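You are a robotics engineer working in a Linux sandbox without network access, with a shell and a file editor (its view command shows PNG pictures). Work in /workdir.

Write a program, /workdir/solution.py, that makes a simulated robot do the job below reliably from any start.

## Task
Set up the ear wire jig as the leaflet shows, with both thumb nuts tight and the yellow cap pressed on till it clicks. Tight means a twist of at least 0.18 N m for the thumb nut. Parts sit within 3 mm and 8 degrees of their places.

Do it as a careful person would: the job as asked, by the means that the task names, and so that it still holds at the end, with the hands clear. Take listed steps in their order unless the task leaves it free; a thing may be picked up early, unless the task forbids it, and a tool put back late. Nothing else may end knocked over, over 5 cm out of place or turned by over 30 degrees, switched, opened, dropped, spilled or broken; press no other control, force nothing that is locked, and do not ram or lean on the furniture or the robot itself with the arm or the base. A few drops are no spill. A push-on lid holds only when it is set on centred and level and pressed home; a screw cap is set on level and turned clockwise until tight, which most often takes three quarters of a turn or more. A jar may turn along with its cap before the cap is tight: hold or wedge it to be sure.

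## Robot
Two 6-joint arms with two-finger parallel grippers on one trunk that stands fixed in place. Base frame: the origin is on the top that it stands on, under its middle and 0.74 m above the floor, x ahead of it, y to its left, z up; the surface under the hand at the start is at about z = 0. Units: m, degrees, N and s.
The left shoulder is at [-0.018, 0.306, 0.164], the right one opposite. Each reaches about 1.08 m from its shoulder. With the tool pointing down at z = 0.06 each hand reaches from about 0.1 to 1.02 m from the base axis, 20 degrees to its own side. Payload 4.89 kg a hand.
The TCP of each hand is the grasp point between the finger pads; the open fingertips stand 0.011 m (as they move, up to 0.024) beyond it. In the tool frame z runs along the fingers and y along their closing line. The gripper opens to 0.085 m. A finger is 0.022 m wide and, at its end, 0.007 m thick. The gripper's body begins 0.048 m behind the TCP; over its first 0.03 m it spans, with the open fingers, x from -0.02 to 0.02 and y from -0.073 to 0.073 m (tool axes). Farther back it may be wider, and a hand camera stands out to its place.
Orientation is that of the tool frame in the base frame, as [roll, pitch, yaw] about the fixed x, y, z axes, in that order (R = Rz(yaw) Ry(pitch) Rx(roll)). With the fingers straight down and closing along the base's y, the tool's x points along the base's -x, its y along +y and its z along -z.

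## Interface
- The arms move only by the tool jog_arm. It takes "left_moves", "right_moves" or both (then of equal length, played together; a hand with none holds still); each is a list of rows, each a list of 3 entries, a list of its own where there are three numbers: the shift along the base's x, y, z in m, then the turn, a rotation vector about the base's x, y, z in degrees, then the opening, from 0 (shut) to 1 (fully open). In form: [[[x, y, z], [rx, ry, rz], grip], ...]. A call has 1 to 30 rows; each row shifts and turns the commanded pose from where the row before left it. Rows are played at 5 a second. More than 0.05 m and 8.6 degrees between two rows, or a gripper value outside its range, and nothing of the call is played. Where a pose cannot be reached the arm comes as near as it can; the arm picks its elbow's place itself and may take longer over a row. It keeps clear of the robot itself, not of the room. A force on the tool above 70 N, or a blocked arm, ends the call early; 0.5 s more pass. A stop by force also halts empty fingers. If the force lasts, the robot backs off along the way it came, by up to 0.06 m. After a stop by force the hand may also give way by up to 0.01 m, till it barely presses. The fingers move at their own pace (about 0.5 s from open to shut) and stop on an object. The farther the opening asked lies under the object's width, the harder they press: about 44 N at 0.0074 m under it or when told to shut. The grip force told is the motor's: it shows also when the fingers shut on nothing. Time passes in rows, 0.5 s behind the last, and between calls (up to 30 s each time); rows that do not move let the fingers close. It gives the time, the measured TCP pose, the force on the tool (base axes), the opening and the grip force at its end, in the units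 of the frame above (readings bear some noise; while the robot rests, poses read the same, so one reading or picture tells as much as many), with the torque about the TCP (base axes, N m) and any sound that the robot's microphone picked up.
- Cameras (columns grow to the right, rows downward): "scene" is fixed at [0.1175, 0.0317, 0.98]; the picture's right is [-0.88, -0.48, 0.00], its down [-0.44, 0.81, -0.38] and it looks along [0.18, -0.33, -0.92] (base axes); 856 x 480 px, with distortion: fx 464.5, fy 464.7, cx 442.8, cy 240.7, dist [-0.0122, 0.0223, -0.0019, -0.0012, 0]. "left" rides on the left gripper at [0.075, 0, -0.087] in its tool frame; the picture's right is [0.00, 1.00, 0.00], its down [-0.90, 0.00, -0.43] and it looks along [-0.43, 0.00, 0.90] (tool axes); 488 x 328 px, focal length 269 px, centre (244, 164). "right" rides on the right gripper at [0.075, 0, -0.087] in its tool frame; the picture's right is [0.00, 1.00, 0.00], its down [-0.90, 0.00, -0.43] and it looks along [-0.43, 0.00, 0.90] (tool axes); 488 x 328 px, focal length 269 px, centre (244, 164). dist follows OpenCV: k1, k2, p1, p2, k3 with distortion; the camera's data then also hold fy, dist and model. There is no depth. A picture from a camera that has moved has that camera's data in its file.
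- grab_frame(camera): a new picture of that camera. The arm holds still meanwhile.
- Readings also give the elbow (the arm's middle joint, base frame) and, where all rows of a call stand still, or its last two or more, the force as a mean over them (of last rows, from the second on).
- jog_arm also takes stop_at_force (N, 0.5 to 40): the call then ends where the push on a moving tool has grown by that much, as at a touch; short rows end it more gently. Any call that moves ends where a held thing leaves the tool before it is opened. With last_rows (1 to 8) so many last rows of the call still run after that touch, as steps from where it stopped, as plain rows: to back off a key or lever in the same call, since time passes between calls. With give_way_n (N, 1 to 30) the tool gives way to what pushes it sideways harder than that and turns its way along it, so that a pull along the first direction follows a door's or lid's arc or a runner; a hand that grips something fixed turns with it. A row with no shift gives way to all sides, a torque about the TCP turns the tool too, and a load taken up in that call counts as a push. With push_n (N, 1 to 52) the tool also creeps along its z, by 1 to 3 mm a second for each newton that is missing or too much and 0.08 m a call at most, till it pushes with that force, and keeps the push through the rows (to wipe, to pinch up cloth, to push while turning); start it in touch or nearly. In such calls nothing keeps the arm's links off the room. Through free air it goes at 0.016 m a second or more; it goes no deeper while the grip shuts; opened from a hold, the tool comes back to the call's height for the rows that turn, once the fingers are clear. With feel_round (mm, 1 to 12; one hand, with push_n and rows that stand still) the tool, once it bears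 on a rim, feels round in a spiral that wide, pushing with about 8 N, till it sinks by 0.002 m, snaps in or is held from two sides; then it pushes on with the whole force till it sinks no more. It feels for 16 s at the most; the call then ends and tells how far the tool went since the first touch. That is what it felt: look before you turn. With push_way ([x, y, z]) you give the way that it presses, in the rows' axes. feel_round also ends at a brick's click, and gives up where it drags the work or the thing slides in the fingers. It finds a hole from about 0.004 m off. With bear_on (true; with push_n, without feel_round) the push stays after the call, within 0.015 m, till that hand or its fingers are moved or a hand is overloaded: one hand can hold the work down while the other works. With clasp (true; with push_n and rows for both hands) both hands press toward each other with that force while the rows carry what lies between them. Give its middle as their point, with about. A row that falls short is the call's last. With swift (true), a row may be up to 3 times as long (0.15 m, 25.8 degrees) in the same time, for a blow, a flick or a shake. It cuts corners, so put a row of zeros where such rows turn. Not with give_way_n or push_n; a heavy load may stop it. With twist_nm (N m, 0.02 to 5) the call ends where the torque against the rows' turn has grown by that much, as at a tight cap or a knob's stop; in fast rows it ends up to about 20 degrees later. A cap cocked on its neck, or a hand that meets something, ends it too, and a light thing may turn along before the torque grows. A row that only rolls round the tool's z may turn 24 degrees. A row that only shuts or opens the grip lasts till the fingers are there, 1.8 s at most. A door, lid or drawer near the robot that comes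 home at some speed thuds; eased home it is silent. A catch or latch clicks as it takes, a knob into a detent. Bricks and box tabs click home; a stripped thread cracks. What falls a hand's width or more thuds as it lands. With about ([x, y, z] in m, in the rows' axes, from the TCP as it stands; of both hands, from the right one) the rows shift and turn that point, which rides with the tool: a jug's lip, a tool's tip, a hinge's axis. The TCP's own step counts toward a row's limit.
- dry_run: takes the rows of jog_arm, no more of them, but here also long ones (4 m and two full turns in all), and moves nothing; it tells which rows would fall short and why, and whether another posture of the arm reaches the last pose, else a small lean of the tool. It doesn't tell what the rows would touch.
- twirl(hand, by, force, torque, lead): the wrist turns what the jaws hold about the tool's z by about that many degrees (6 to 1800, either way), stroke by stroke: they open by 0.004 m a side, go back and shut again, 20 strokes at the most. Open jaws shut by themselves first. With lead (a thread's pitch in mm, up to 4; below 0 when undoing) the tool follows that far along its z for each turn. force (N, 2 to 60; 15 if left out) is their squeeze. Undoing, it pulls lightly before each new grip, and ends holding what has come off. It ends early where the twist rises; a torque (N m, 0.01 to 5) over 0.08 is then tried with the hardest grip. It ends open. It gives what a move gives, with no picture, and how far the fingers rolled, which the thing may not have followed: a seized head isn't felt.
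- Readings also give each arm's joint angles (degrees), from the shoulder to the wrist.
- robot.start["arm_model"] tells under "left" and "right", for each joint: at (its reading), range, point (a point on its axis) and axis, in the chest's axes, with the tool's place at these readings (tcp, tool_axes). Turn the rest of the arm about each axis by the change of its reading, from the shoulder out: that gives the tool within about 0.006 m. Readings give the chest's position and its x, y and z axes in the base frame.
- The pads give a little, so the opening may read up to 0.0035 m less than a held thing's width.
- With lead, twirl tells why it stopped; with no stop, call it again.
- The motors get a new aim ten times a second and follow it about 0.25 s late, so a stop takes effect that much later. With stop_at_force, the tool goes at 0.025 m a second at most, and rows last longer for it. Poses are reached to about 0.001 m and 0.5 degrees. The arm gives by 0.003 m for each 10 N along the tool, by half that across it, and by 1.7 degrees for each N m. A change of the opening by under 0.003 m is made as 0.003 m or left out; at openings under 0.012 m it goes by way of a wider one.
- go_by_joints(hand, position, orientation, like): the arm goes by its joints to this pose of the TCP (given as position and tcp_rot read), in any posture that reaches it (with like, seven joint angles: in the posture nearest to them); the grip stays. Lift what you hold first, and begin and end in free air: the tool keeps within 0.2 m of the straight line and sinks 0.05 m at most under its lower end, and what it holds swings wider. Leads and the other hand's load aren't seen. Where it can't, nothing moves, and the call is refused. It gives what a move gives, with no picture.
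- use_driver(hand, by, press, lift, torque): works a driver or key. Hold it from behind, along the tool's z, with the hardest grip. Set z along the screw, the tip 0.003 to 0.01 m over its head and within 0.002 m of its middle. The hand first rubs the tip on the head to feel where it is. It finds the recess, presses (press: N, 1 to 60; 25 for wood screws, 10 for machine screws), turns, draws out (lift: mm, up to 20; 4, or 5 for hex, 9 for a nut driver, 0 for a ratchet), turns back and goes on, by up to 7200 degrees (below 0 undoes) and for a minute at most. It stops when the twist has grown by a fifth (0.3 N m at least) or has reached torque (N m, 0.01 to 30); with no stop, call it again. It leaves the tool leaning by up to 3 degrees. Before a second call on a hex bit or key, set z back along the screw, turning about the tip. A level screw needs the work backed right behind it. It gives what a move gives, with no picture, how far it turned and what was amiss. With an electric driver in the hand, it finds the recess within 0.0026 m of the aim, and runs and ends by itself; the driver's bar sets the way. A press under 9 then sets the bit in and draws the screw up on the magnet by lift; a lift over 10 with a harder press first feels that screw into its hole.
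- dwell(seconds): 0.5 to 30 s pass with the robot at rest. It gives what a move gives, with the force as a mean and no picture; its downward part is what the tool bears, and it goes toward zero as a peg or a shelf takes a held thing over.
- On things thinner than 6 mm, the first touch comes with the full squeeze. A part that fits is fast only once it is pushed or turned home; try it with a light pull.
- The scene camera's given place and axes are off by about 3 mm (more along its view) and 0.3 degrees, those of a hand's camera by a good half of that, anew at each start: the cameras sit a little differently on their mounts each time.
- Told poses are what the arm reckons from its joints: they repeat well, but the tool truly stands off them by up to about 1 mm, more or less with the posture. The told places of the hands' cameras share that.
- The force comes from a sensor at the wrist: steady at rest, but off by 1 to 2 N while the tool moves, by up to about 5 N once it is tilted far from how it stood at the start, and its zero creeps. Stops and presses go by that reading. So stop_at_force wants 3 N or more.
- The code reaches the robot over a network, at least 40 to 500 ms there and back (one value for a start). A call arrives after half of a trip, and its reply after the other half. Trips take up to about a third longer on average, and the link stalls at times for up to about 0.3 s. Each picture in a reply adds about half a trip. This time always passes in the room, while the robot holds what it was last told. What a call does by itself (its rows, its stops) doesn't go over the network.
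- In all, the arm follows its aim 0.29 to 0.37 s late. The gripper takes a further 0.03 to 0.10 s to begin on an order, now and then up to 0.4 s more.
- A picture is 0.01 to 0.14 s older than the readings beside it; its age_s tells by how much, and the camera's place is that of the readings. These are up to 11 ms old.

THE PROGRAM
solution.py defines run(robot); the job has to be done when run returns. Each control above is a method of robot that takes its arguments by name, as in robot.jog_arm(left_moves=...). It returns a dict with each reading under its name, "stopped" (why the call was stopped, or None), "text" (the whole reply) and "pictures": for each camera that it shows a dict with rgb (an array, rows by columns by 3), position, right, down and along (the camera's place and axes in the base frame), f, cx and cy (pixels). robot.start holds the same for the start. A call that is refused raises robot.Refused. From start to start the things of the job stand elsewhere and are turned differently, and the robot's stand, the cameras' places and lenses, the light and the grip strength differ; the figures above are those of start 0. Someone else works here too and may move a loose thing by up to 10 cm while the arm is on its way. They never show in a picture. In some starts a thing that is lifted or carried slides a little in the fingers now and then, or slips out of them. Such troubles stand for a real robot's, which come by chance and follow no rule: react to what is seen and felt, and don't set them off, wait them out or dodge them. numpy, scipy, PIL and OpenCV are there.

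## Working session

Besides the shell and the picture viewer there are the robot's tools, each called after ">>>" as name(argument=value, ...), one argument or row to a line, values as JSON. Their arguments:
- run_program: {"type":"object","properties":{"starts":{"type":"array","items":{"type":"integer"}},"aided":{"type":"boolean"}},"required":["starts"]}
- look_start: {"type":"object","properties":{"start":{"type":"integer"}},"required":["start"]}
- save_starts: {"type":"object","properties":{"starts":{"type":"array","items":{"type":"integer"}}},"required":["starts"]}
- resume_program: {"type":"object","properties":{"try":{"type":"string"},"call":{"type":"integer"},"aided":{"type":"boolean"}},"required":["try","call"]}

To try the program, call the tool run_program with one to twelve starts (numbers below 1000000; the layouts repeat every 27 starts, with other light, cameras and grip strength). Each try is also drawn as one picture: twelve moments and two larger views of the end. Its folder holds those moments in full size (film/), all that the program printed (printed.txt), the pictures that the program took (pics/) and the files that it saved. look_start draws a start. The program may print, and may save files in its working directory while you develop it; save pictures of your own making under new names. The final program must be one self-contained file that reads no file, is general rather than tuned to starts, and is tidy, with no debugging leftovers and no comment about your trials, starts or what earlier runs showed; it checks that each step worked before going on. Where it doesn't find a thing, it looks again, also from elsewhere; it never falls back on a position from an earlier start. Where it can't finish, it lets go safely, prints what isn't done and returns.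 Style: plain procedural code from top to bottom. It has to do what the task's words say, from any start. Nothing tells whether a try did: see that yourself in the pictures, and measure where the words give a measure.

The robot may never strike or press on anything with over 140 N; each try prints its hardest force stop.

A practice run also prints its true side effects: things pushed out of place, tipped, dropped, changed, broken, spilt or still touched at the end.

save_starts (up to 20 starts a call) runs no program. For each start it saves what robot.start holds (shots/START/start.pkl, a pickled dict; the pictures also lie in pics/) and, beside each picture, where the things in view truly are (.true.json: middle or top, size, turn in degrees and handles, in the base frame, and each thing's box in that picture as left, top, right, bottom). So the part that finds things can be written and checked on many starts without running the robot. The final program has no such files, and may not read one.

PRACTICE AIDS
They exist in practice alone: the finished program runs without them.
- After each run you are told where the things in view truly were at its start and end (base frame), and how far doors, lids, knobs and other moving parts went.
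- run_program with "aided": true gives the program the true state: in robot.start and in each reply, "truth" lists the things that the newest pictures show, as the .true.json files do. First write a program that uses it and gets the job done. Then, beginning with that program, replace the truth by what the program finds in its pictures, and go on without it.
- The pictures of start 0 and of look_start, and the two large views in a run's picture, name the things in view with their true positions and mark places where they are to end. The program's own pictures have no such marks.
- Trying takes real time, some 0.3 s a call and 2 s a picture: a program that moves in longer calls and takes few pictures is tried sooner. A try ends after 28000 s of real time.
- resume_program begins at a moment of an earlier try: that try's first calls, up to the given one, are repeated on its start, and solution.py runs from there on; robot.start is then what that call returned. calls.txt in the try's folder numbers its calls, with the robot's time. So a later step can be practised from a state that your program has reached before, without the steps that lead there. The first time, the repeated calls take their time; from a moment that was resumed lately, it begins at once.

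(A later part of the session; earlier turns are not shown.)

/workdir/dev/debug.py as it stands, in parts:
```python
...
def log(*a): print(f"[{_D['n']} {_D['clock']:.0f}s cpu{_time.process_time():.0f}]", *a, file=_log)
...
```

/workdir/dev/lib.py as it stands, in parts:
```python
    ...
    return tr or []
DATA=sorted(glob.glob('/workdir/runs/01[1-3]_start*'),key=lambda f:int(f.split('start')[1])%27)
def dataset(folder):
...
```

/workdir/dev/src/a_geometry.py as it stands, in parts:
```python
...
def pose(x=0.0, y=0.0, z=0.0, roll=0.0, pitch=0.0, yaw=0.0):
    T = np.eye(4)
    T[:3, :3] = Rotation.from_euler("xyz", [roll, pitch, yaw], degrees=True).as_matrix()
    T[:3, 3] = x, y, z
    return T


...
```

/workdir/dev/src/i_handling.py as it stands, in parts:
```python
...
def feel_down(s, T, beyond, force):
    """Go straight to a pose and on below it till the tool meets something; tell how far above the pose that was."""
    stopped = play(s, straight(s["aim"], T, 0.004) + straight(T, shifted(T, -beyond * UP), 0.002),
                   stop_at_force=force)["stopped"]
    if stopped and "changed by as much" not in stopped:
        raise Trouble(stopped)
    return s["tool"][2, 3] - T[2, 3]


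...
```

>>> run_program(
  starts=[54,56,73],
)

```text
start 54: the program ran to its end; ended at 911 s after 318 calls; force stops 0; side effects: jig former large is still touched; picture: runs/014_start54/film.png
truly, at the start (base frame, m): large former middle [0.427, -0.415, 0.017], turned -87.0 degrees; stop peg middle [0.214, -0.279, 0.017], turned 153.0 degrees; stop peg middle [0.495, -0.353, 0.017], turned 142.0 degrees; stop peg middle [0.16, -0.327, 0.017], turned -97.0 degrees; wire guide middle [0.182, -0.21, 0.006], turned 130.0 degrees; bending lever middle [0.445, -0.198, 0.013], turned 88.0 degrees; nylon roller middle [0.14, -0.134, 0.007], turned -178.0 degrees; thumb nut middle [0.377, -0.006, 0.008], turned 9.0 degrees; thumb nut middle [0.255, 0.071, 0.008], turned 25.0 degrees; pivot cap middle [0.367, -0.066, 0.008], turned -39.0 degrees; leaflet middle [0.625, -0.297, 0.133], turned -90.0 degrees; ladybird eye middle [0.491, 0.106, 0.007], turned 90.0 degrees; ladybird head middle [0.427, 0.125, 0.006], turned -90.0 degrees; ladybird eye middle [0.491, 0.156, 0.007], turned 90.0 degrees; right wing case middle [0.312, 0.137, 0.006], turned -90.0 degrees
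truly, at the end (base frame, m): large former middle [0.303, -0.314, 0.078], turned -71.0 degrees; small former middle [0.338, -0.28, 0.023], turned 114.0 degrees; stop peg middle [0.214, -0.279, 0.017], turned 153.0 degrees; stop peg middle [0.495, -0.353, 0.017], turned 142.0 degrees; wire guide middle [0.318, -0.198, 0.026], turned 90.0 degrees; bending lever middle [0.378, -0.322, 0.033], turned -90.0 degrees; nylon roller middle [0.377, -0.291, 0.039], turned 137.0 degrees; thumb nut middle [0.283, -0.198, 0.039], turned -23.0 degrees; thumb nut middle [0.351, -0.198, 0.039], turned -27.0 degrees; pivot cap middle [0.377, -0.246, 0.04], turned -68.0 degrees; leaflet middle [0.625, -0.297, 0.133], turned -90.0 degrees; leaflet middle [0.63, 0.43, 0.133], turned -90.0 degrees
Not done: there is no way to put the large former down

start 56: the program ran to its end; ended at 1064 s after 489 calls; force stops 0; side effects: none; picture: runs/014_start56/film.png
truly, at the start (base frame, m): large former middle [0.433, -0.58, 0.017], turned 89.0 degrees; small former middle [0.453, -0.821, 0.017], turned -54.0 degrees; stop peg middle [0.182, -0.683, 0.017], turned 67.0 degrees; stop peg middle [0.204, -0.818, 0.017], turned 86.0 degrees; stop peg middle [0.229, -0.666, 0.017], turned 124.0 degrees; bending lever middle [0.136, -0.258, 0.013], turned 176.0 degrees; nylon roller middle [0.419, -0.418, 0.007], turned -135.0 degrees; thumb nut middle [0.347, -0.406, 0.008], turned 162.0 degrees; pivot cap middle [0.209, -0.614, 0.008], turned 147.0 degrees; ladybird spot middle [0.491, -0.092, 0.007], turned 90.0 degrees; ladybird collar middle [0.427, -0.07, 0.006], turned -90.0 degrees; ladybird spot middle [0.491, -0.04, 0.007], turned 90.0 degrees; ladybird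 eye middle [0.491, -0.144, 0.007], turned 90.0 degrees; ladybird head middle [0.427, -0.175, 0.006], turned -90.0 degrees; ladybird eye middle [0.491, -0.194, 0.007], turned 90.0 degrees; left wing case middle [0.312, -0.067, 0.006], turned -90.0 degrees
truly, at the end (base frame, m): large former middle [0.305, -0.614, 0.023], turned -71.0 degrees; small former middle [0.338, -0.58, 0.023], turned -54.0 degrees; stop peg middle [0.338, -0.648, 0.023], turned 97.0 degrees; stop peg middle [0.204, -0.818, 0.017], turned 86.0 degrees; stop peg middle [0.304, -0.546, 0.023], turned 154.0 degrees; wire guide middle [0.318, -0.497, 0.026], turned -90.0 degrees; nylon roller middle [0.378, -0.591, 0.039], turned -163.0 degrees; thumb nut middle [0.351, -0.498, 0.039], turned 156.0 degrees; ladybird leg middle [0.444, 0.408, 0.005], turned 0.0 degrees; ladybird leg middle [0.334, 0.408, 0.005], turned 0.0 degrees; ladybird leg middle [0.444, 0.361, 0.005], turned 0.0 degrees; ladybird leg middle [0.334, 0.361, 0.005], turned 0.0 degrees
Not done: the stop peg could not be fitted

start 73: the program ran to its end; ended at 1238 s after 443 calls; force stops 0; side effects: none; picture: runs/014_start73/film.png
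truly, at the start (base frame, m): large former middle [0.32, -0.69, 0.017], turned 116.0 degrees; small former middle [0.235, -0.651, 0.011], turned 106.0 degrees; stop peg middle [0.368, -0.651, 0.017], turned -32.0 degrees; stop peg middle [0.23, -0.267, 0.006], turned 91.0 degrees; stop peg middle [0.195, -0.361, 0.017], turned -95.0 degrees; wire guide middle [0.182, -0.081, 0.006], turned -161.0 degrees; bending lever middle [0.462, -0.274, 0.013], turned -86.0 degrees; nylon roller middle [0.451, -0.021, 0.007], turned 160.0 degrees; thumb nut middle [0.391, -0.18, 0.008], turned 161.0 degrees; thumb nut middle [0.422, -0.112, 0.008], turned -34.0 degrees; pivot cap middle [0.175, -0.178, 0.008], turned 11.0 degrees; ladybird head middle [0.427, 0.075, 0.006], turned -90.0 degrees; ladybird eye middle [0.491, 0.056, 0.007], turned 90.0 degrees; right wing case middle [0.312, 0.087, 0.006], turned -90.0 degrees; ladybird eye middle [0.491, 0.106, 0.007], turned 90.0 degrees; ladybird collar middle [0.426, 0.18, 0.006], turned -90.0 degrees
truly, at the end (base frame, m): small former middle [0.24, -0.038, 0.011], turned 30.0 degrees; stop peg middle [0.23, -0.267, 0.006], turned 91.0 degrees; stop peg middle [0.195, -0.361, 0.017], turned -95.0 degrees; wire guide middle [0.317, -0.248, 0.026], turned 90.0 degrees; bending lever middle [0.378, -0.372, 0.033], turned -90.0 degrees; nylon roller middle [0.378, -0.341, 0.039], turned 113.0 degrees; thumb nut middle [0.283, -0.248, 0.039], turned 143.0 degrees; thumb nut middle [0.351, -0.248, 0.039], turned -51.0 degrees; pivot cap middle [0.377, -0.296, 0.04], turned -18.0 degrees; right wing case middle [0.312, 0.087, 0.006], turned -90.0 degrees; left wing case middle [0.312, 0.183, 0.006], turned -90.0 degrees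; ladybird head middle [0.427, 0.075, 0.006], turned -90.0 degrees; ladybird eye middle [0.491, 0.056, 0.007], turned 90.0 degrees; ladybird collar middle [0.426, 0.18, 0.006], turned -90.0 degrees; ladybird eye middle [0.491, 0.106, 0.007], turned 90.0 degrees; ladybird spot middle [0.491, 0.158, 0.007], turned 90.0 degrees
Not done: the small former could not be fitted
```

```bash
cd /workdir && cat > dev/show.py <<'E'
# show.py run from to : condensed log
import sys,re,glob
f=glob.glob('/workdir/runs/'+sys.argv[1].replace('/','_start'))[0];a,b=(int(x) for x in (sys.argv[2:4] or (0,9999)));pat=sys.argv[4] if len(sys.argv)>4 else ''
for l in open(f+'/log.txt'):
    m=re.match(r'\[(\d+) (\d+)s cpu\d+\] *(.*)',l)
    if not m: print(l.rstrip());continue
    if not a<=int(m[1])<=b or not re.search(pat,l): continue
    t=m[3]
    for x,y in ((r"\[[\"']stopped in row.*",''),('the force on the tool changed by as much as was asked','TOUCH'),(r"; the commanded pose[^'\"]*",''),(r"'",''),(', ',' '),(r'stop_at_force','saf'),(r'kind: |pose: |np\.\w+',''),(r'(\d)\.0\b',r'\1'),(r'\b0\.',r'.'),('jog_arm','j'),('the right tool went since the first touch','went')): t=re.sub(x,y,t)
    print(m[1],t[:230])
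E
python dev/show.py 014/54 30 140
```

```text
31 j 8  [.4303 -.3373 .2032] [-179.8 -18.9 -90] F [-.7 .6 1.5] M [-.03 -.12 .07] w .0852 0  ["right joints allow a turn about the tools z of: [260 -90]"]
34 j 9  [.4518 -.5427 .2034] [180 -18.9 -119.9] F [-.5 1.3 1] M [-.12 -.08 .07] w .0852 0  ["right joints allow a turn about the tools z of: [260 -90]"]
37 j 12  [.2128 -.5799 .2036] [179.8 -18.9 -180] F [.5 1.5 -.1] M [-.18 .05 .06] w .0852 .1  ["right joints allow a turn about the tools z of: [230 -110]"]
40 j 9  [.213 -.38 .2034] [-180 -18.9 179.8] F [-.3 .6 -.1] M [-.09 -.06 .03] w .0852 .1  ["right joints allow a turn about the tools z of: [190 -150]"]
43 j 13  [.1914 -.2167 .2032] [179.8 -18.9 119.9] F [.6 .5 -.4] M [-.05 .07 .02] w .0852 0  ["right joints allow a turn about the tools z of: [110 -230]"]
46 j 9  [.1913 -.0161 .2034] [-180 -18.9 120.1] F [.9 .4 0] M [-.04 .11 .04] w .0852 .1  ["right joints allow a turn about the tools z of: [70 -270]"]
47 survey [[view11 view14 view17 view20 view23]]  -> None
49 j 9  [.1908 -.1828 .1205] [-166.3 5.5 148.5] F [.2 1.3 1.4] M [-.15 0 .04] w .0852 0  ["right joints allow a turn about the tools z of: [100 -240]"]
52 j 16  [.209 -.2192 .1202] [-166.4 5.3 58.2] F [-.6 .6 -.2] M [-.11 -.07 .03] w .0852 .1  ["right joints allow a turn about the tools z of: [40 -310]"]
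53 find [wire guide]  -> {wire guide [181.9 -210.2 -.6 0 -0 39.9] score: .7276}
55 j 27  [.1961 -.1984 .0815] [179.9 .1 -140] F [.3 .5 1.1] M [-.07 -.01 .01] w .0341 0  ["right joints allow a turn about the tools z of: [180 -160]"]
57 j 2  [.1956 -.199 .0563] [179.9 0 -140] F [.6 .3 1.4] M [-.06 .07 .01] w .0341 .1  ["right joints allow a turn about the tools z of: [180 -160]"]
58 j 9 {saf: 5} [.1955 -.199 .0269] [179.9 .1 -140] F [1 .8 .7] M [-.11 .1 .02] w .0341 0  ["right joints allow a turn about the tools z of: [180 -160]"]
58 feel_down [[195.6 -198.5 26.5 180 0 -140] 0 5]  -> .0004
59 j 1  [.1954 -.199 .027] [179.9 .1 -140] F [.1 .4 .8] M [-.06 0 .02] w .024 24.5  ["right joints allow a turn about the tools z of: [180 -160]"]
60 j 6  [.1955 -.1989 .0819] [179.9 0 -140] F [.2 -.4 -1.4] M [.07 -.01 0] w .024 25  ["right joints allow a turn about the tools z of: [180 -160]"]
60 take [{wire guide [181.9 -210.2 -.6 0 -0 39.9] score: .7276} list28]  -> {cost: 3.698 tool: [195.7 -198.6 26.5 180 0 -140.1] width: .024 opening: .034 goals: arr(2 4 4)}
62 j 9  [.3347 -.198 .103] [179.8 -.1 -179.9] F [-.4 .6 0] M [-.12 -.09 .02] w .024 24.5  ["right joints allow a turn about the tools z of: [150 -190]"]
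63 check_hold [view63]  -> [[-0 .3 .1 -0 -.9 -0] [.0015 .2542 -.0587] .6145]
63 plate_offset [view63]  -> [.0002 .0002 0]
64 j 8 {saf: 6} [.3358 -.1981 .0778] [179.8 -.9 -179.9] F [.1 .5 .4] M [-.08 -.04 .03] w .024 25.1  ["right joints allow a turn about the tools z of: [150 -190]"]
64 feel_down [[335.2 -197.9 77.3 -180 -.9 -180] 0 6]  -> .0005
65 check_hold [view65]  -> [[-.4 -.3 -.2 0 .5 -0] [.3578 -.2644 .1752] .7952]
65 plate_offset [view65]  -> [-.0001 0 -.0001]
66 j 2 {saf: 6} [.3356 -.198 .0756] [-179.8 -.5 -179.9] F [.4 .8 -.1] M [-.1 .03 .05] w .024 24.6  ["right joints allow a turn about the tools z of: [150 -190]"]
66 feel_down [[335.1 -197.8 74.5 -180 -.4 -180] 0 6]  -> .0011
67 check_hold [view67]  -> [[.2 .1 -0 0 .1 -0] [-.2184 .1307 .0447] .7952]
67 plate_offset [view67]  -> [0 .0001 0]
68 j 2 {saf: 6} [.3357 -.1982 .0743] [-179.8 -.6 -179.9] F [.1 .4 .2] M [-.05 -.03 .02] w .024 24.7  ["right joints allow a turn about the tools z of: [150 -190]"]
68 feel_down [[334.9 -197.8 73.7 -180 -.3 -180] 0 6]  -> .0006
69 j 10 {saf: 7} [.3353 -.1979 .047] [-179.8 -.5 -179.9] F [.2 .9 1] M [-.12 -.05 .04] w .024 25.2 stopped in row 10 (right hand): TOUCHs line as far along as the tool got ["right joints allow a turn about the tools z of: [150 -190]"
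69 feel_down [[334.9 -197.8 47.7 -180 -.3 -180] .006 7]  -> -.0007
69 insert [arr(2 4 4)]  -> None
70 j 1  [.3353 -.1979 .0469] [-179.8 -.5 -179.9] F [.3 .7 .8] M [-.11 .03 .04] w .0305 0  ["right joints allow a turn about the tools z of: [150 -190]"]
71 j 6  [.3351 -.1981 .1019] [-179.8 -.5 -179.9] F [.3 -.4 .6] M [.05 0 0] w .0305 .1  ["right joints allow a turn about the tools z of: [150 -190]"]
73 j 7  [.277 -.1974 .1408] [-179.9 20.9 -179.8] F [.4 -.1 1.2] M [.04 .1 .04] w .0305 0  ["right joints allow a turn about the tools z of: [140 -200]"]
76 j 16  [.2759 -.1697 .1369] [160.4 16.1 90.2] F [-.2 .2 1.8] M [.03 .02 .04] w .0305 .1  ["right joints allow a turn about the tools z of: [40 -300]"]
77 plate_offset [view74]  -> [-.0001 .0002 -.0001]
77 plate_offset [view77]  -> [.0003 .0001 -.0001]
77 as_seated [wire guide [317.1 -197.8 20 0 0 0] [view74 view77]]  -> {wire guide [317.6 -198.1 19.5 -.5 1 -0] score: .7943}
77 do_step [wire guide [317.1 -197.8 20 0 0 0]]  -> None
79 j 12  [.2475 .0495 .0986] [166.3 5.7 151.4] F [1.6 .2 1.1] M [-.05 .22 .03] w .0305 .1  ["right joints allow a turn about the tools z of: [90 -250]"]
82 j 20  [.2552 .0694 .1009] [179.9 9.1 -89.9] F [.9 .1 .8] M [-.05 .09 .02] w .0305 .1  ["right joints allow a turn about the tools z of: [210 -130]"]
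83 find [thumb nut]  -> {thumb nut [254.7 70.9 -.2 0 -0 0] score: .7491}
85 j 10  [.2551 .0711 .0815] [179.8 .1 -135] F [.4 .9 0] M [-.14 .05 0] w .0353 .1  ["right joints allow a turn about the tools z of: [160 -180]"]
87 j 2  [.2543 .0705 .0556] [179.8 .1 -134.9] F [-.1 .8 .5] M [-.13 -.04 .02] w .0353 0  ["right joints allow a turn about the tools z of: [160 -180]"]
88 j 9 {saf: 5} [.2549 .0709 .027] [179.8 .1 -134.9] F [-.4 .5 1.2] M [-.08 -.06 .02] w .0353 .1  ["right joints allow a turn about the tools z of: [160 -180]"]
88 feel_down [[254.7 70.8 26.3 180 0 -135] 0 5]  -> .0007
89 j 1  [.2549 .071 .0272] [179.9 .1 -134.9] F [-.1 .7 2.3] M [-.09 -.04 .01] w .024 22  ["right joints allow a turn about the tools z of: [160 -180]"]
90 j 6  [.2549 .0705 .0819] [179.8 .1 -134.9] F [.3 .3 1] M [-.04 .02 .02] w .024 21.9  ["right joints allow a turn about the tools z of: [160 -180]"]
90 take [{thumb nut [254.7 70.9 -.2 0 -0 0] score: .7491} list30]  -> {cost: 2.648 tool: [254.7 70.9 26.3 180 0 -135] width: .0255 opening: .0355 goals: arr(24 4 4)}
92 j 15  [.3513 -.1979 .1141] [-179.9 -.2 -179.8] F [-.5 .5 1] M [-.07 -.06 .02] w .024 21.5  ["right joints allow a turn about the tools z of: [160 -190]"]
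93 check_hold [view93]  -> [[.2 -0 -0 .1 -.1 -0] [-.1111 -.1566 .0089] .8103]
93 plate_offset [view93]  -> [-0 -.0001 -.0001]
94 j 8 {saf: 6} [.3513 -.1979 .0894] [-179.9 -.2 -179.8] F [0 .4 1.2] M [-.06 -.01 .04] w .024 21.6  ["right joints allow a turn about the tools z of: [160 -190]"]
94 feel_down [[351.3 -197.7 89.4 -180 -.1 -180] 0 6]  -> 0
95 check_hold [view95]  -> [[-.3 -.2 -0 .1 -.1 -0] [.3509 .1377 .0075] .6491]
95 plate_offset [view95]  -> [-.0001 0 -.0001]
96 j 5 {saf: 6} [.3518 -.1979 .0742] [-179.9 -.2 179.7] F [0 .4 .8] M [-.08 -.05 .01] w .024 21.9  ["right joints allow a turn about the tools z of: [160 -190]"]
96 feel_down [[351.6 -197.8 74.4 -180 -.3 -180] 0 6]  -> -.0002
97 check_hold [view97]  -> [[-.5 0 -0 0 -0 -0] [.3145 .3536 .0207] .6429]
97 plate_offset [view97]  -> [-.0001 .0004 -.0001]
98 j 2 {saf: 6} [.3516 -.1979 .0729] [-179.9 -.2 179.7] F [.1 .4 .7] M [-.06 0 .03] w .024 21.8  ["right joints allow a turn about the tools z of: [160 -190]"]
98 feel_down [[351.9 -197.8 73.4 -180 -.3 -180] 0 6]  -> -.0005
99 j 5 {saf: 7} [.3516 -.1981 .065] [180 -.2 179.7] F [0 .3 1.9] M [-.05 .02 -.01] w .024 21.5 stopped in row 4 (right hand): TOUCHs line as far along as the tool got ["right joints allow a turn about the tools z of: [160 -190]" "sto
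99 feel_down [[351.9 -197.8 65.4 -180 -.3 -180] .006 7]  -> -.0004
99 insert [arr(24 4 4)]  -> None
100 j 1  [.3521 -.1972 .065] [180 -.2 179.7] F [.2 .3 1.4] M [-.03 -.01 .02] w .0312 0  ["right joints allow a turn about the tools z of: [160 -190]"]
101 j 6  [.3519 -.1976 .1203] [180 -.2 179.7] F [.2 .6 .6] M [-.1 -.01 .01] w .0312 0  ["right joints allow a turn about the tools z of: [160 -190]"]
103 j 4  [.3519 -.1975 .1209] [180 -.2 -179.8] F [.5 .9 -.2] M [-.15 .06 .01] w .0343 .2  ["right joints allow a turn about the tools z of: [160 -190]"]
104 j 15 {saf: 5} [.3515 -.1981 .067] [180 -.2 -179.8] F [0 0 .8] M [0 -.03 .02] w .0343 0  ["right joints allow a turn about the tools z of: [160 -190]"]
104 feel_down [[351.1 -197.8 66.4 180 0 180] 0 5]  -> .0006
105 twirl 0 {hand: right by: 900 force: 30 torque: .28 lead: 1} [.3511 -.1978 .0634] [-179.5 -.2 -179.7] F [-.2 1.1 1] M [-.16 -.04 .02] w .0372 .1  [fingers rolled: 900 strokes: 7]
106 twirl 0 {hand: right by: 900 force: 30 torque: .28 lead: 1} [.3497 -.1982 .0607] [-178.9 .4 179.9] F [0 1.3 .4] M [-.18 -.03 .01] w .0365 .1  [fingers rolled: 900 strokes: 7]
107 twirl 0 {hand: right by: 900 force: 30 torque: .28 lead: 1} [.3513 -.1971 .0592] [-178.8 .3 -140] F [-.4 1.1 .7] M [-.16 -.1 .03] w .0365 0 the twist at the wrist rose to the torque asked for [fingers rolled: 372 strokes: 5 stoppe
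108 j 6  [.3502 -.1963 .1143] [-178.8 .3 -140] F [-.1 .8 .4] M [-.13 -.05 .02] w .0365 .1  ["right joints allow a turn about the tools z of: [190 -150]"]
108 tighten [[351.1 -197.8 32 0 0 0]]  -> None
110 j 10  [.3305 -.1976 .1314] [180 20.9 179.8] F [.5 -.1 1.2] M [.02 .08 .03] w .0365 .1  ["right joints allow a turn about the tools z of: [150 -190]"]
113 j 16  [.3195 -.1865 .1272] [160.4 16 90.5] F [-.8 .7 1.9] M [-.05 -.07 .05] w .0365 .1  ["right joints allow a turn about the tools z of: [50 -290]"]
114 plate_offset [view111]  -> [0 .0001 -.0001]
114 plate_offset [view114]  -> [0 .0001 -0]
114 as_seated [thumb nut [351.1 -197.8 32 0 0 0] [view111 view114]]  -> {thumb nut [351 -197.8 41.1 1.2 1.3 0] score: .3022}
114 do_step [thumb nut [351.1 -197.8 32 0 0 0]]  -> None
116 j 8  [.3612 -.0211 .0984] [166.7 5.8 121.7] F [-.2 -.6 1.5] M [.07 -.05 .05] w .0365 0  ["right joints allow a turn about the tools z of: [70 -270]"]
119 j 20  [.377 -.0078 .1007] [179.9 8.9 -119.9] F [.4 .4 1.1] M [-.09 .02 .05] w .0365 0  ["right joints allow a turn about the tools z of: [200 -150]"]
120 find [thumb nut]  -> {thumb nut [377.2 -5.9 -.1 0 -0 0] score: .7962}
122 j 10  [.377 -.0054 .0809] [180 -.3 -165.1] F [.1 .8 .6] M [-.12 0 .05] w .0365 0  ["right joints allow a turn about the tools z of: [150 -190]"]
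124 j 2  [.3778 -.0063 .0571] [180 -.3 -165.1] F [-.1 .8 .5] M [-.12 -.04 .05] w .0365 .2  ["right joints allow a turn about the tools z of: [150 -190]"]
125 j 9 {saf: 5} [.3775 -.0063 .0261] [-179.7 .3 -165] F [-.2 .8 1] M [-.11 -.05 .03] w .0365 .1  ["right joints allow a turn about the tools z of: [150 -190]"]
125 feel_down [[377.3 -6.1 26.5 180 0 -165] 0 5]  -> -.0004
126 j 1  [.3775 -.0064 .0262] [-179.7 .3 -165] F [-.1 .9 1.4] M [-.15 -.04 .03] w .0257 25.7  ["right joints allow a turn about the tools z of: [150 -190]"]
127 j 6  [.3774 -.0062 .0813] [-179.7 .3 -165.1] F [-.3 1.5 .7] M [-.23 -.07 0] w .0257 25  ["right joints allow a turn about the tools z of: [150 -190]"]
127 take [{thumb nut [377.2 -5.9 -.1 0 -0 0] score: .7962} list30]  -> {cost: 2.5866 tool: [377.2 -5.9 26.5 180 0 -165] width: .0255 opening: .0355 goals: arr(24 4 4)}
129 j 12  [.2838 -.1981 .1138] [-180 -.1 -179.7] F [0 .3 .4] M [-.04 -.03 .03] w .0257 25  ["right joints allow a turn about the tools z of: [150 -190]"]
130 check_hold [view130]  -> [[-.1 -.1 -0 -0 .1 -0] [.1329 -.0607 .0406] .6721]
130 plate_offset [view130]  -> [-0 -.0001 -0]
131 j 8 {saf: 6} [.2832 -.1981 .088] [-179.9 .3 179.9] F [.1 .7 .6] M [-.1 -.02 .04] w .0257 25.2  ["right joints allow a turn about the tools z of: [150 -190]"]
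131 feel_down [[283.2 -197.9 88.3 -180 .1 -180] 0 6]  -> -.0003
132 check_hold [view132]  -> [[.9 .3 .1 -0 0 -0] [-.9331 .0258 -.0509] .7049]
132 plate_offset [view132]  -> [.0003 -0 -0]
133 j 5 {saf: 6} [.2825 -.1983 .0727] [-179.9 .3 179.9] F [-.5 1 .6] M [-.15 -.12 .06] w .0257 25.7  ["right joints allow a turn about the tools z of: [150 -190]"]
133 feel_down [[282.6 -197.8 73.3 -180 .2 -180] 0 6]  -> -.0006
134 check_hold [view134]  -> [[-.5 .1 0 -0 0 -0] [.47 .1947 -.0049] .5667]
134 plate_offset [view134]  -> [.0002 .0002 -.0001]
135 j 2 {saf: 6} [.2826 -.1981 .0715] [-179.9 .3 179.9] F [-.1 1 1] M [-.17 -.05 .03] w .0257 25.1  ["right joints allow a turn about the tools z of: [150 -190]"]
135 feel_down [[283 -197.8 72.2 -180 .2 -180] 0 6]  -> -.0007
136 j 6 {saf: 7} [.2828 -.198 .064] [-179.9 .3 179.9] F [-1 .8 1.7] M [-.17 -.09 .06] w .0257 25.7 stopped in row 5 (right hand): TOUCHs line as far along as the tool got ["right joints allow a turn about the tools z of: [150 -190]" "
136 feel_down [[283 -197.8 64.2 -180 .2 -180] .006 7]  -> -.0002
136 insert [arr(24 4 4)]  -> None
137 j 1  [.2827 -.198 .0639] [-179.9 .3 179.9] F [-.5 .6 1.2] M [-.1 -.08 .06] w .0317 .1  ["right joints allow a turn about the tools z of: [150 -190]"]
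138 j 6  [.2823 -.198 .1192] [-179.9 .3 179.9] F [.1 .8 1.3] M [-.14 -.01 .01] w .0319 0  ["right joints allow a turn about the tools z of: [150 -190]"]
140 j 4  [.2833 -.1976 .1212] [179.7 0 179.9] F [0 .3 .6] M [-.08 -.04 0] w .0348 .1  ["right joints allow a turn about the tools z of: [150 -190]"]
```

```bash
cd /workdir && python - <<'E'
p='dev/show.py';t=open(p).read()
t=t.replace("for x,y in ((","for x,y in ((r'\"right joints allow[^\"]*\"(, )?',''),(r'stopped in row \\d+ .right hand.: (.*?); the comm.*?(?=\\[)',r'\\1 '),(r\"(, )?[\\\"']stopped in row.*\",''),(r' M \\[.*?\\]',''),(r' \\[\\]$',''),(")
open(p,'w').write(t)
E
python dev/show.py 014/54 140 320 'find|take|as_seated|!!|push_n|twirl|press|click|insert'; python dev/show.py 014/54 208 235 ' jog'; python dev/show.py 014/54 300 320
```

```text
142 twirl 0 {hand: right by: 900 force: 30 torque: .28 lead: 1} [.2834 -.1982 .0635] [179.5 -.6 -179.7] F [-.7 .8 1] w .0389 .1  [fingers rolled: 900 strokes: 7]
143 twirl 0 {hand: right by: 900 force: 30 torque: .28 lead: 1} [.2832 -.1985 .0617] [178.9 -.5 -179.8] F [0 .6 .8] w .0384 0  [fingers rolled: 900 strokes: 7]
144 twirl 0 {hand: right by: 900 force: 30 torque: .28 lead: 1} [.2833 -.1982 .0604] [179.1 -.5 179.8] F [-.1 .8 1] w .0384 .1 the twist at the wrist rose to the torque asked for [fingers rolled: 333 strokes: 5 stopped: the twist at t
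151 as_seated [thumb nut [283.1 -197.9 32 0 0 0] [view148 view151]]  -> {thumb nut [283.1 -197.4 45.4 -1.2 -1.7 .1] score: .2725}
157 find [bending lever]  -> {bending lever [442 -274.1 -.2 0 0 87.6] score: .7873}
165 take [{bending lever [442 -274.1 -.2 0 0 87.6] score: .7873} list30]  -> {cost: 3.7648 tool: [443.9 -229.2 27.2 180 -0 -92.4] width: .012 opening: .022 goals: arr(1 4 4)}
174 insert [arr(1 4 4)]  -> None
182 as_seated [bending lever [377.1 -245.8 20 0 0 -90] [view179 view182]]  -> {bending lever [377.7 -245.8 19.5 1.2 .3 -89.8] score: .6981}
188 find [pivot cap]  -> {pivot cap [367.3 -66 -.7 0 0 0] score: .7716}
196 take [{pivot cap [367.3 -66 -.7 0 0 0] score: .7716} list30]  -> {cost: 3.1265 tool: [367.3 -66 26.7 -180 0 -75] width: .022 opening: .032 goals: arr(24 4 4)}
205 insert [arr(24 4 4)]  -> None
226 press [{pivot cap [377.1 -245.8 32 0 0 0] score: 1} 55]  -> False
232 as_seated [pivot cap [377.1 -245.8 32 0 0 0] [view229 view232]]  -> {pivot cap [376.8 -245.6 46 .2 -.7 0] score: .2406}
238 find [nylon roller]  -> {nylon roller [140.1 -134.6 -.1 0 0 -0] score: .8847}
246 take [{nylon roller [140.1 -134.6 -.1 0 0 -0] score: .8847} list30]  -> {cost: 2.5812 tool: [140.1 -134.6 27.3 180 0 -45] width: .02 opening: .03 goals: arr(24 4 4)}
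255 insert [arr(24 4 4)]  -> None
263 as_seated [nylon roller [377.2 -290.8 32 0 0 0] [view260 view263]]  -> {nylon roller [377 -290.7 42.1 .8 -.5 0] score: 0}
269 find [small former]  -> {small former [225.7 -359.9 -.2 -0 -0 0] score: .7412}
276 take [{small former [225.7 -359.9 -.2 -0 -0 0] score: .7412} list30]  -> {cost: 3.7512 tool: [228.8 -358.1 43.8 -180 -20 -150] width: .022 opening: .032 goals: arr(24 4 4)}
285 insert [arr(24 4 4)]  -> None
293 as_seated [small former [338.1 -279.8 6 0 0 0] [view290 view293]]  -> {small former [337.7 -280 6 -0 .8 0] score: .7491}
299 find [large former]  -> {large former [426.5 -414.5 -.4 -0 -0 -0] score: .8319}
307 take [{large former [426.5 -414.5 -.4 -0 -0 -0] score: .8319} list30]  -> {cost: 1.6889 tool: [426.5 -414.5 40.4 180 -0 15] width: .034 opening: .044 goals: arr(24 4 4)}
316 j 8 {saf: 7} [.3043 -.3136 .0474] [-179.9 -.5 30] F [-1.4 -5.2 -3.3] w .0331 24.6 the arm was blocked (forearm on something outside) [the right forearm leant on something up to 86 N hardest press of base trunk or arm so far: 85 N 
316 !! feel_down Trouble(
316 !! insert Trouble(
317 dwell 0 {seconds: 1} [.3055 -.3129 .0494] [180 -.9 30] F [2 2.6 2.6] w .0331 24.7  [the right forearm leant on something up to 21 N hardest press of base trunk or arm so far: 85 N stops so far: 1]
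318 j 6  [.3041 -.3134 .1026] [-180 -.5 30] F [.7 1.2 -1] w .0331 24.1  [hardest press of base trunk or arm so far: 85 N stops so far: 1]
318 !! put_down Trouble(there is no way to put the large former down)
318 !! recover Trouble(there is no way to put the large former down)
318 !! do_step Trouble(there is no way to put the large former down)
209 j 4  [.3771 -.2454 .1233] [-179.7 .1 -105.3] F [.1 .6 1.2] w 0 21.4 
210 j 15 {saf: 5} [.3774 -.2453 .0722] [180 -.2 -104.8] F [-.2 .5 2.4] w 0 17 TOUCH [
211 j 1  [.3775 -.2453 .0721] [180 -.2 -104.8] F [-1.1 .9 6.7] w 0 17.2 
212 j 1  [.3778 -.2452 .0719] [180 -.3 -104.8] F [-2.5 .5 12.2] w 0 16.9 
213 j 1  [.3782 -.2451 .0717] [179.9 -.3 -104.8] F [-3.6 .1 15.2] w 0 16.9 
214 j 1  [.3777 -.2455 .071] [179.9 -.2 -104.7] F [-3.9 1.2 16.1] w 0 16.9  [heard: snap]
215 j 1  [.3777 -.2454 .0709] [179.9 -.3 -104.7] F [-5.9 -.3 22] w 0 17 
216 j 1  [.3777 -.2454 .0709] [179.9 -.3 -104.7] F [-6.8 -.7 24.6] w 0 17.4 
217 j 1  [.3777 -.2454 .0708] [179.9 -.3 -104.7] F [-8.3 -.8 30.3] w 0 16.9 
218 j 1  [.3778 -.2454 .0708] [179.9 -.3 -104.7] F [-8.7 -1.3 33.1] w 0 17.2 
219 j 1  [.3778 -.2454 .0707] [179.9 -.4 -104.7] F [-10.3 -1.5 38.3] w 0 17.5 
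220 j 1  [.3778 -.2454 .0707] [179.9 -.4 -104.7] F [-11.1 -1.3 41.5] w 0 17.4 
221 j 1  [.3778 -.2454 .0707] [179.9 -.4 -104.7] F [-12.5 -1.3 47] w 0 17.2 
222 j 1  [.3778 -.2454 .0706] [179.9 -.4 -104.7] F [-13.4 -1.9 50.2] w 0 17.1 
223 j 1  [.3778 -.2454 .0706] [180 -.4 -104.7] F [-14.8 -2.2 55.6] w 0 17.2 
224 j 1  [.3778 -.2453 .0706] [180 -.4 -104.7] F [-15.1 -1.9 58.5] w 0 16.9 
225 j 6  [.3773 -.2455 .0718] [179.9 -.3 -104.8] F [-.5 .2 1] w 0 21.6 
226 j 6  [.377 -.2454 .1269] [180 -.3 -104.8] F [-.5 -.2 -.2] w 0 21.3 
228 j 11  [.3873 -.263 .129] [-179.9 20.9 -60.1] F [.3 -.4 -.5] w 0 21.7 
231 j 16  [.3835 -.2777 .125] [160.4 15.9 -149.3] F [.8 .2 -.2] w 0 21.3 
234 j 10  [.1771 -.1538 .0887] [156.1 -3.6 -145.4] F [.8 .7 -.3] w 0 22.2 
301 j 30  [.4349 -.4067 .094] [-172.8 4.1 77.8] F [-.5 1.1 .6] w .0449 .1 
302 j 11  [.4272 -.4136 .0961] [180 .1 15] F [.6 .3 .4] w .0449 .1 
304 j 2  [.4261 -.4145 .0703] [-179.9 .2 15] F [.5 .4 .8] w .0444 0 
305 j 9 {saf: 5} [.4264 -.4145 .0405] [180 .1 15] F [0 .1 1.1] w .0444 .1 
305 feel_down [[426.3 -414.6 40.4 180 -0 15] 0 5]  -> .0001
306 j 1  [.4263 -.4145 .0406] [180 .1 15] F [-.8 .7 .9] w .0331 24.3 
307 j 6  [.4259 -.4141 .096] [180 .1 15] F [.6 .3 -1.3] w .0331 24.4 
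307 take [{large former [426.5 -414.5 -.4 -0 -0 -0] score: .8319} list30]  -> {cost: 1.6889 tool: [426.5 -414.5 40.4 180 -0 15] width: .034 opening: .044 goals: arr(24 4 4)}
309 j 10  [.3038 -.314 .1017] [-180 -.3 30] F [.4 .2 -1.4] w .0331 25 
310 check_hold [view310]  -> [[0 -.4 0 -.2 .6 -0] [-.0894 .3486 -.0174] .806]
310 plate_offset [view310]  -> [-.0001 -.0001 -.0001]
311 j 8 {saf: 6} [.3034 -.314 .0769] [-179.9 -.7 30] F [.3 .8 -.9] w .0331 24.6 
311 feel_down [[303.6 -313.8 76.9 180 -.7 30] 0 6]  -> -0
312 check_hold [view312]  -> [[.1 .2 -0 -.1 .2 -0] [.1296 -.199 .0467] .791]
312 plate_offset [view312]  -> [-.0002 .0001 -.0003]
313 j 5 {saf: 6} [.3035 -.3142 .0651] [-179.9 -.7 30] F [.5 .5 -1] w .0331 24.7 
313 feel_down [[303.4 -313.9 64.8 180 -.9 30] 0 6]  -> .0003
314 check_hold [view314]  -> [[-.1 .2 .1 -0 .1 -0] [-.0361 -.1688 -.068] .8676]
314 plate_offset [view314]  -> [-.0001 .0001 -.0001]
315 j 2 {saf: 6} [.3035 -.314 .0635] [-179.9 -.7 30] F [0 .4 -.8] w .0331 24.7 
315 feel_down [[303.6 -314.1 63.9 180 -.9 30] 0 6]  -> -.0004
316 j 8 {saf: 7} [.3043 -.3136 .0474] [-179.9 -.5 30] F [-1.4 -5.2 -3.3] w .0331 24.6 the arm was blocked (forearm on something outside) [the right forearm leant on something up to 86 N hardest press of base trunk or arm so far: 85 N 
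316 !! feel_down Trouble(
316 !! insert Trouble(
317 dwell 0 {seconds: 1} [.3055 -.3129 .0494] [180 -.9 30] F [2 2.6 2.6] w .0331 24.7  [the right forearm leant on something up to 21 N hardest press of base trunk or arm so far: 85 N stops so far: 1]
318 j 6  [.3041 -.3134 .1026] [-180 -.5 30] F [.7 1.2 -1] w .0331 24.1  [hardest press of base trunk or arm so far: 85 N stops so far: 1]
318 !! put_down Trouble(there is no way to put the large former down)
318 !! recover Trouble(there is no way to put the large former down)
318 !! do_step Trouble(there is no way to put the large former down)
```

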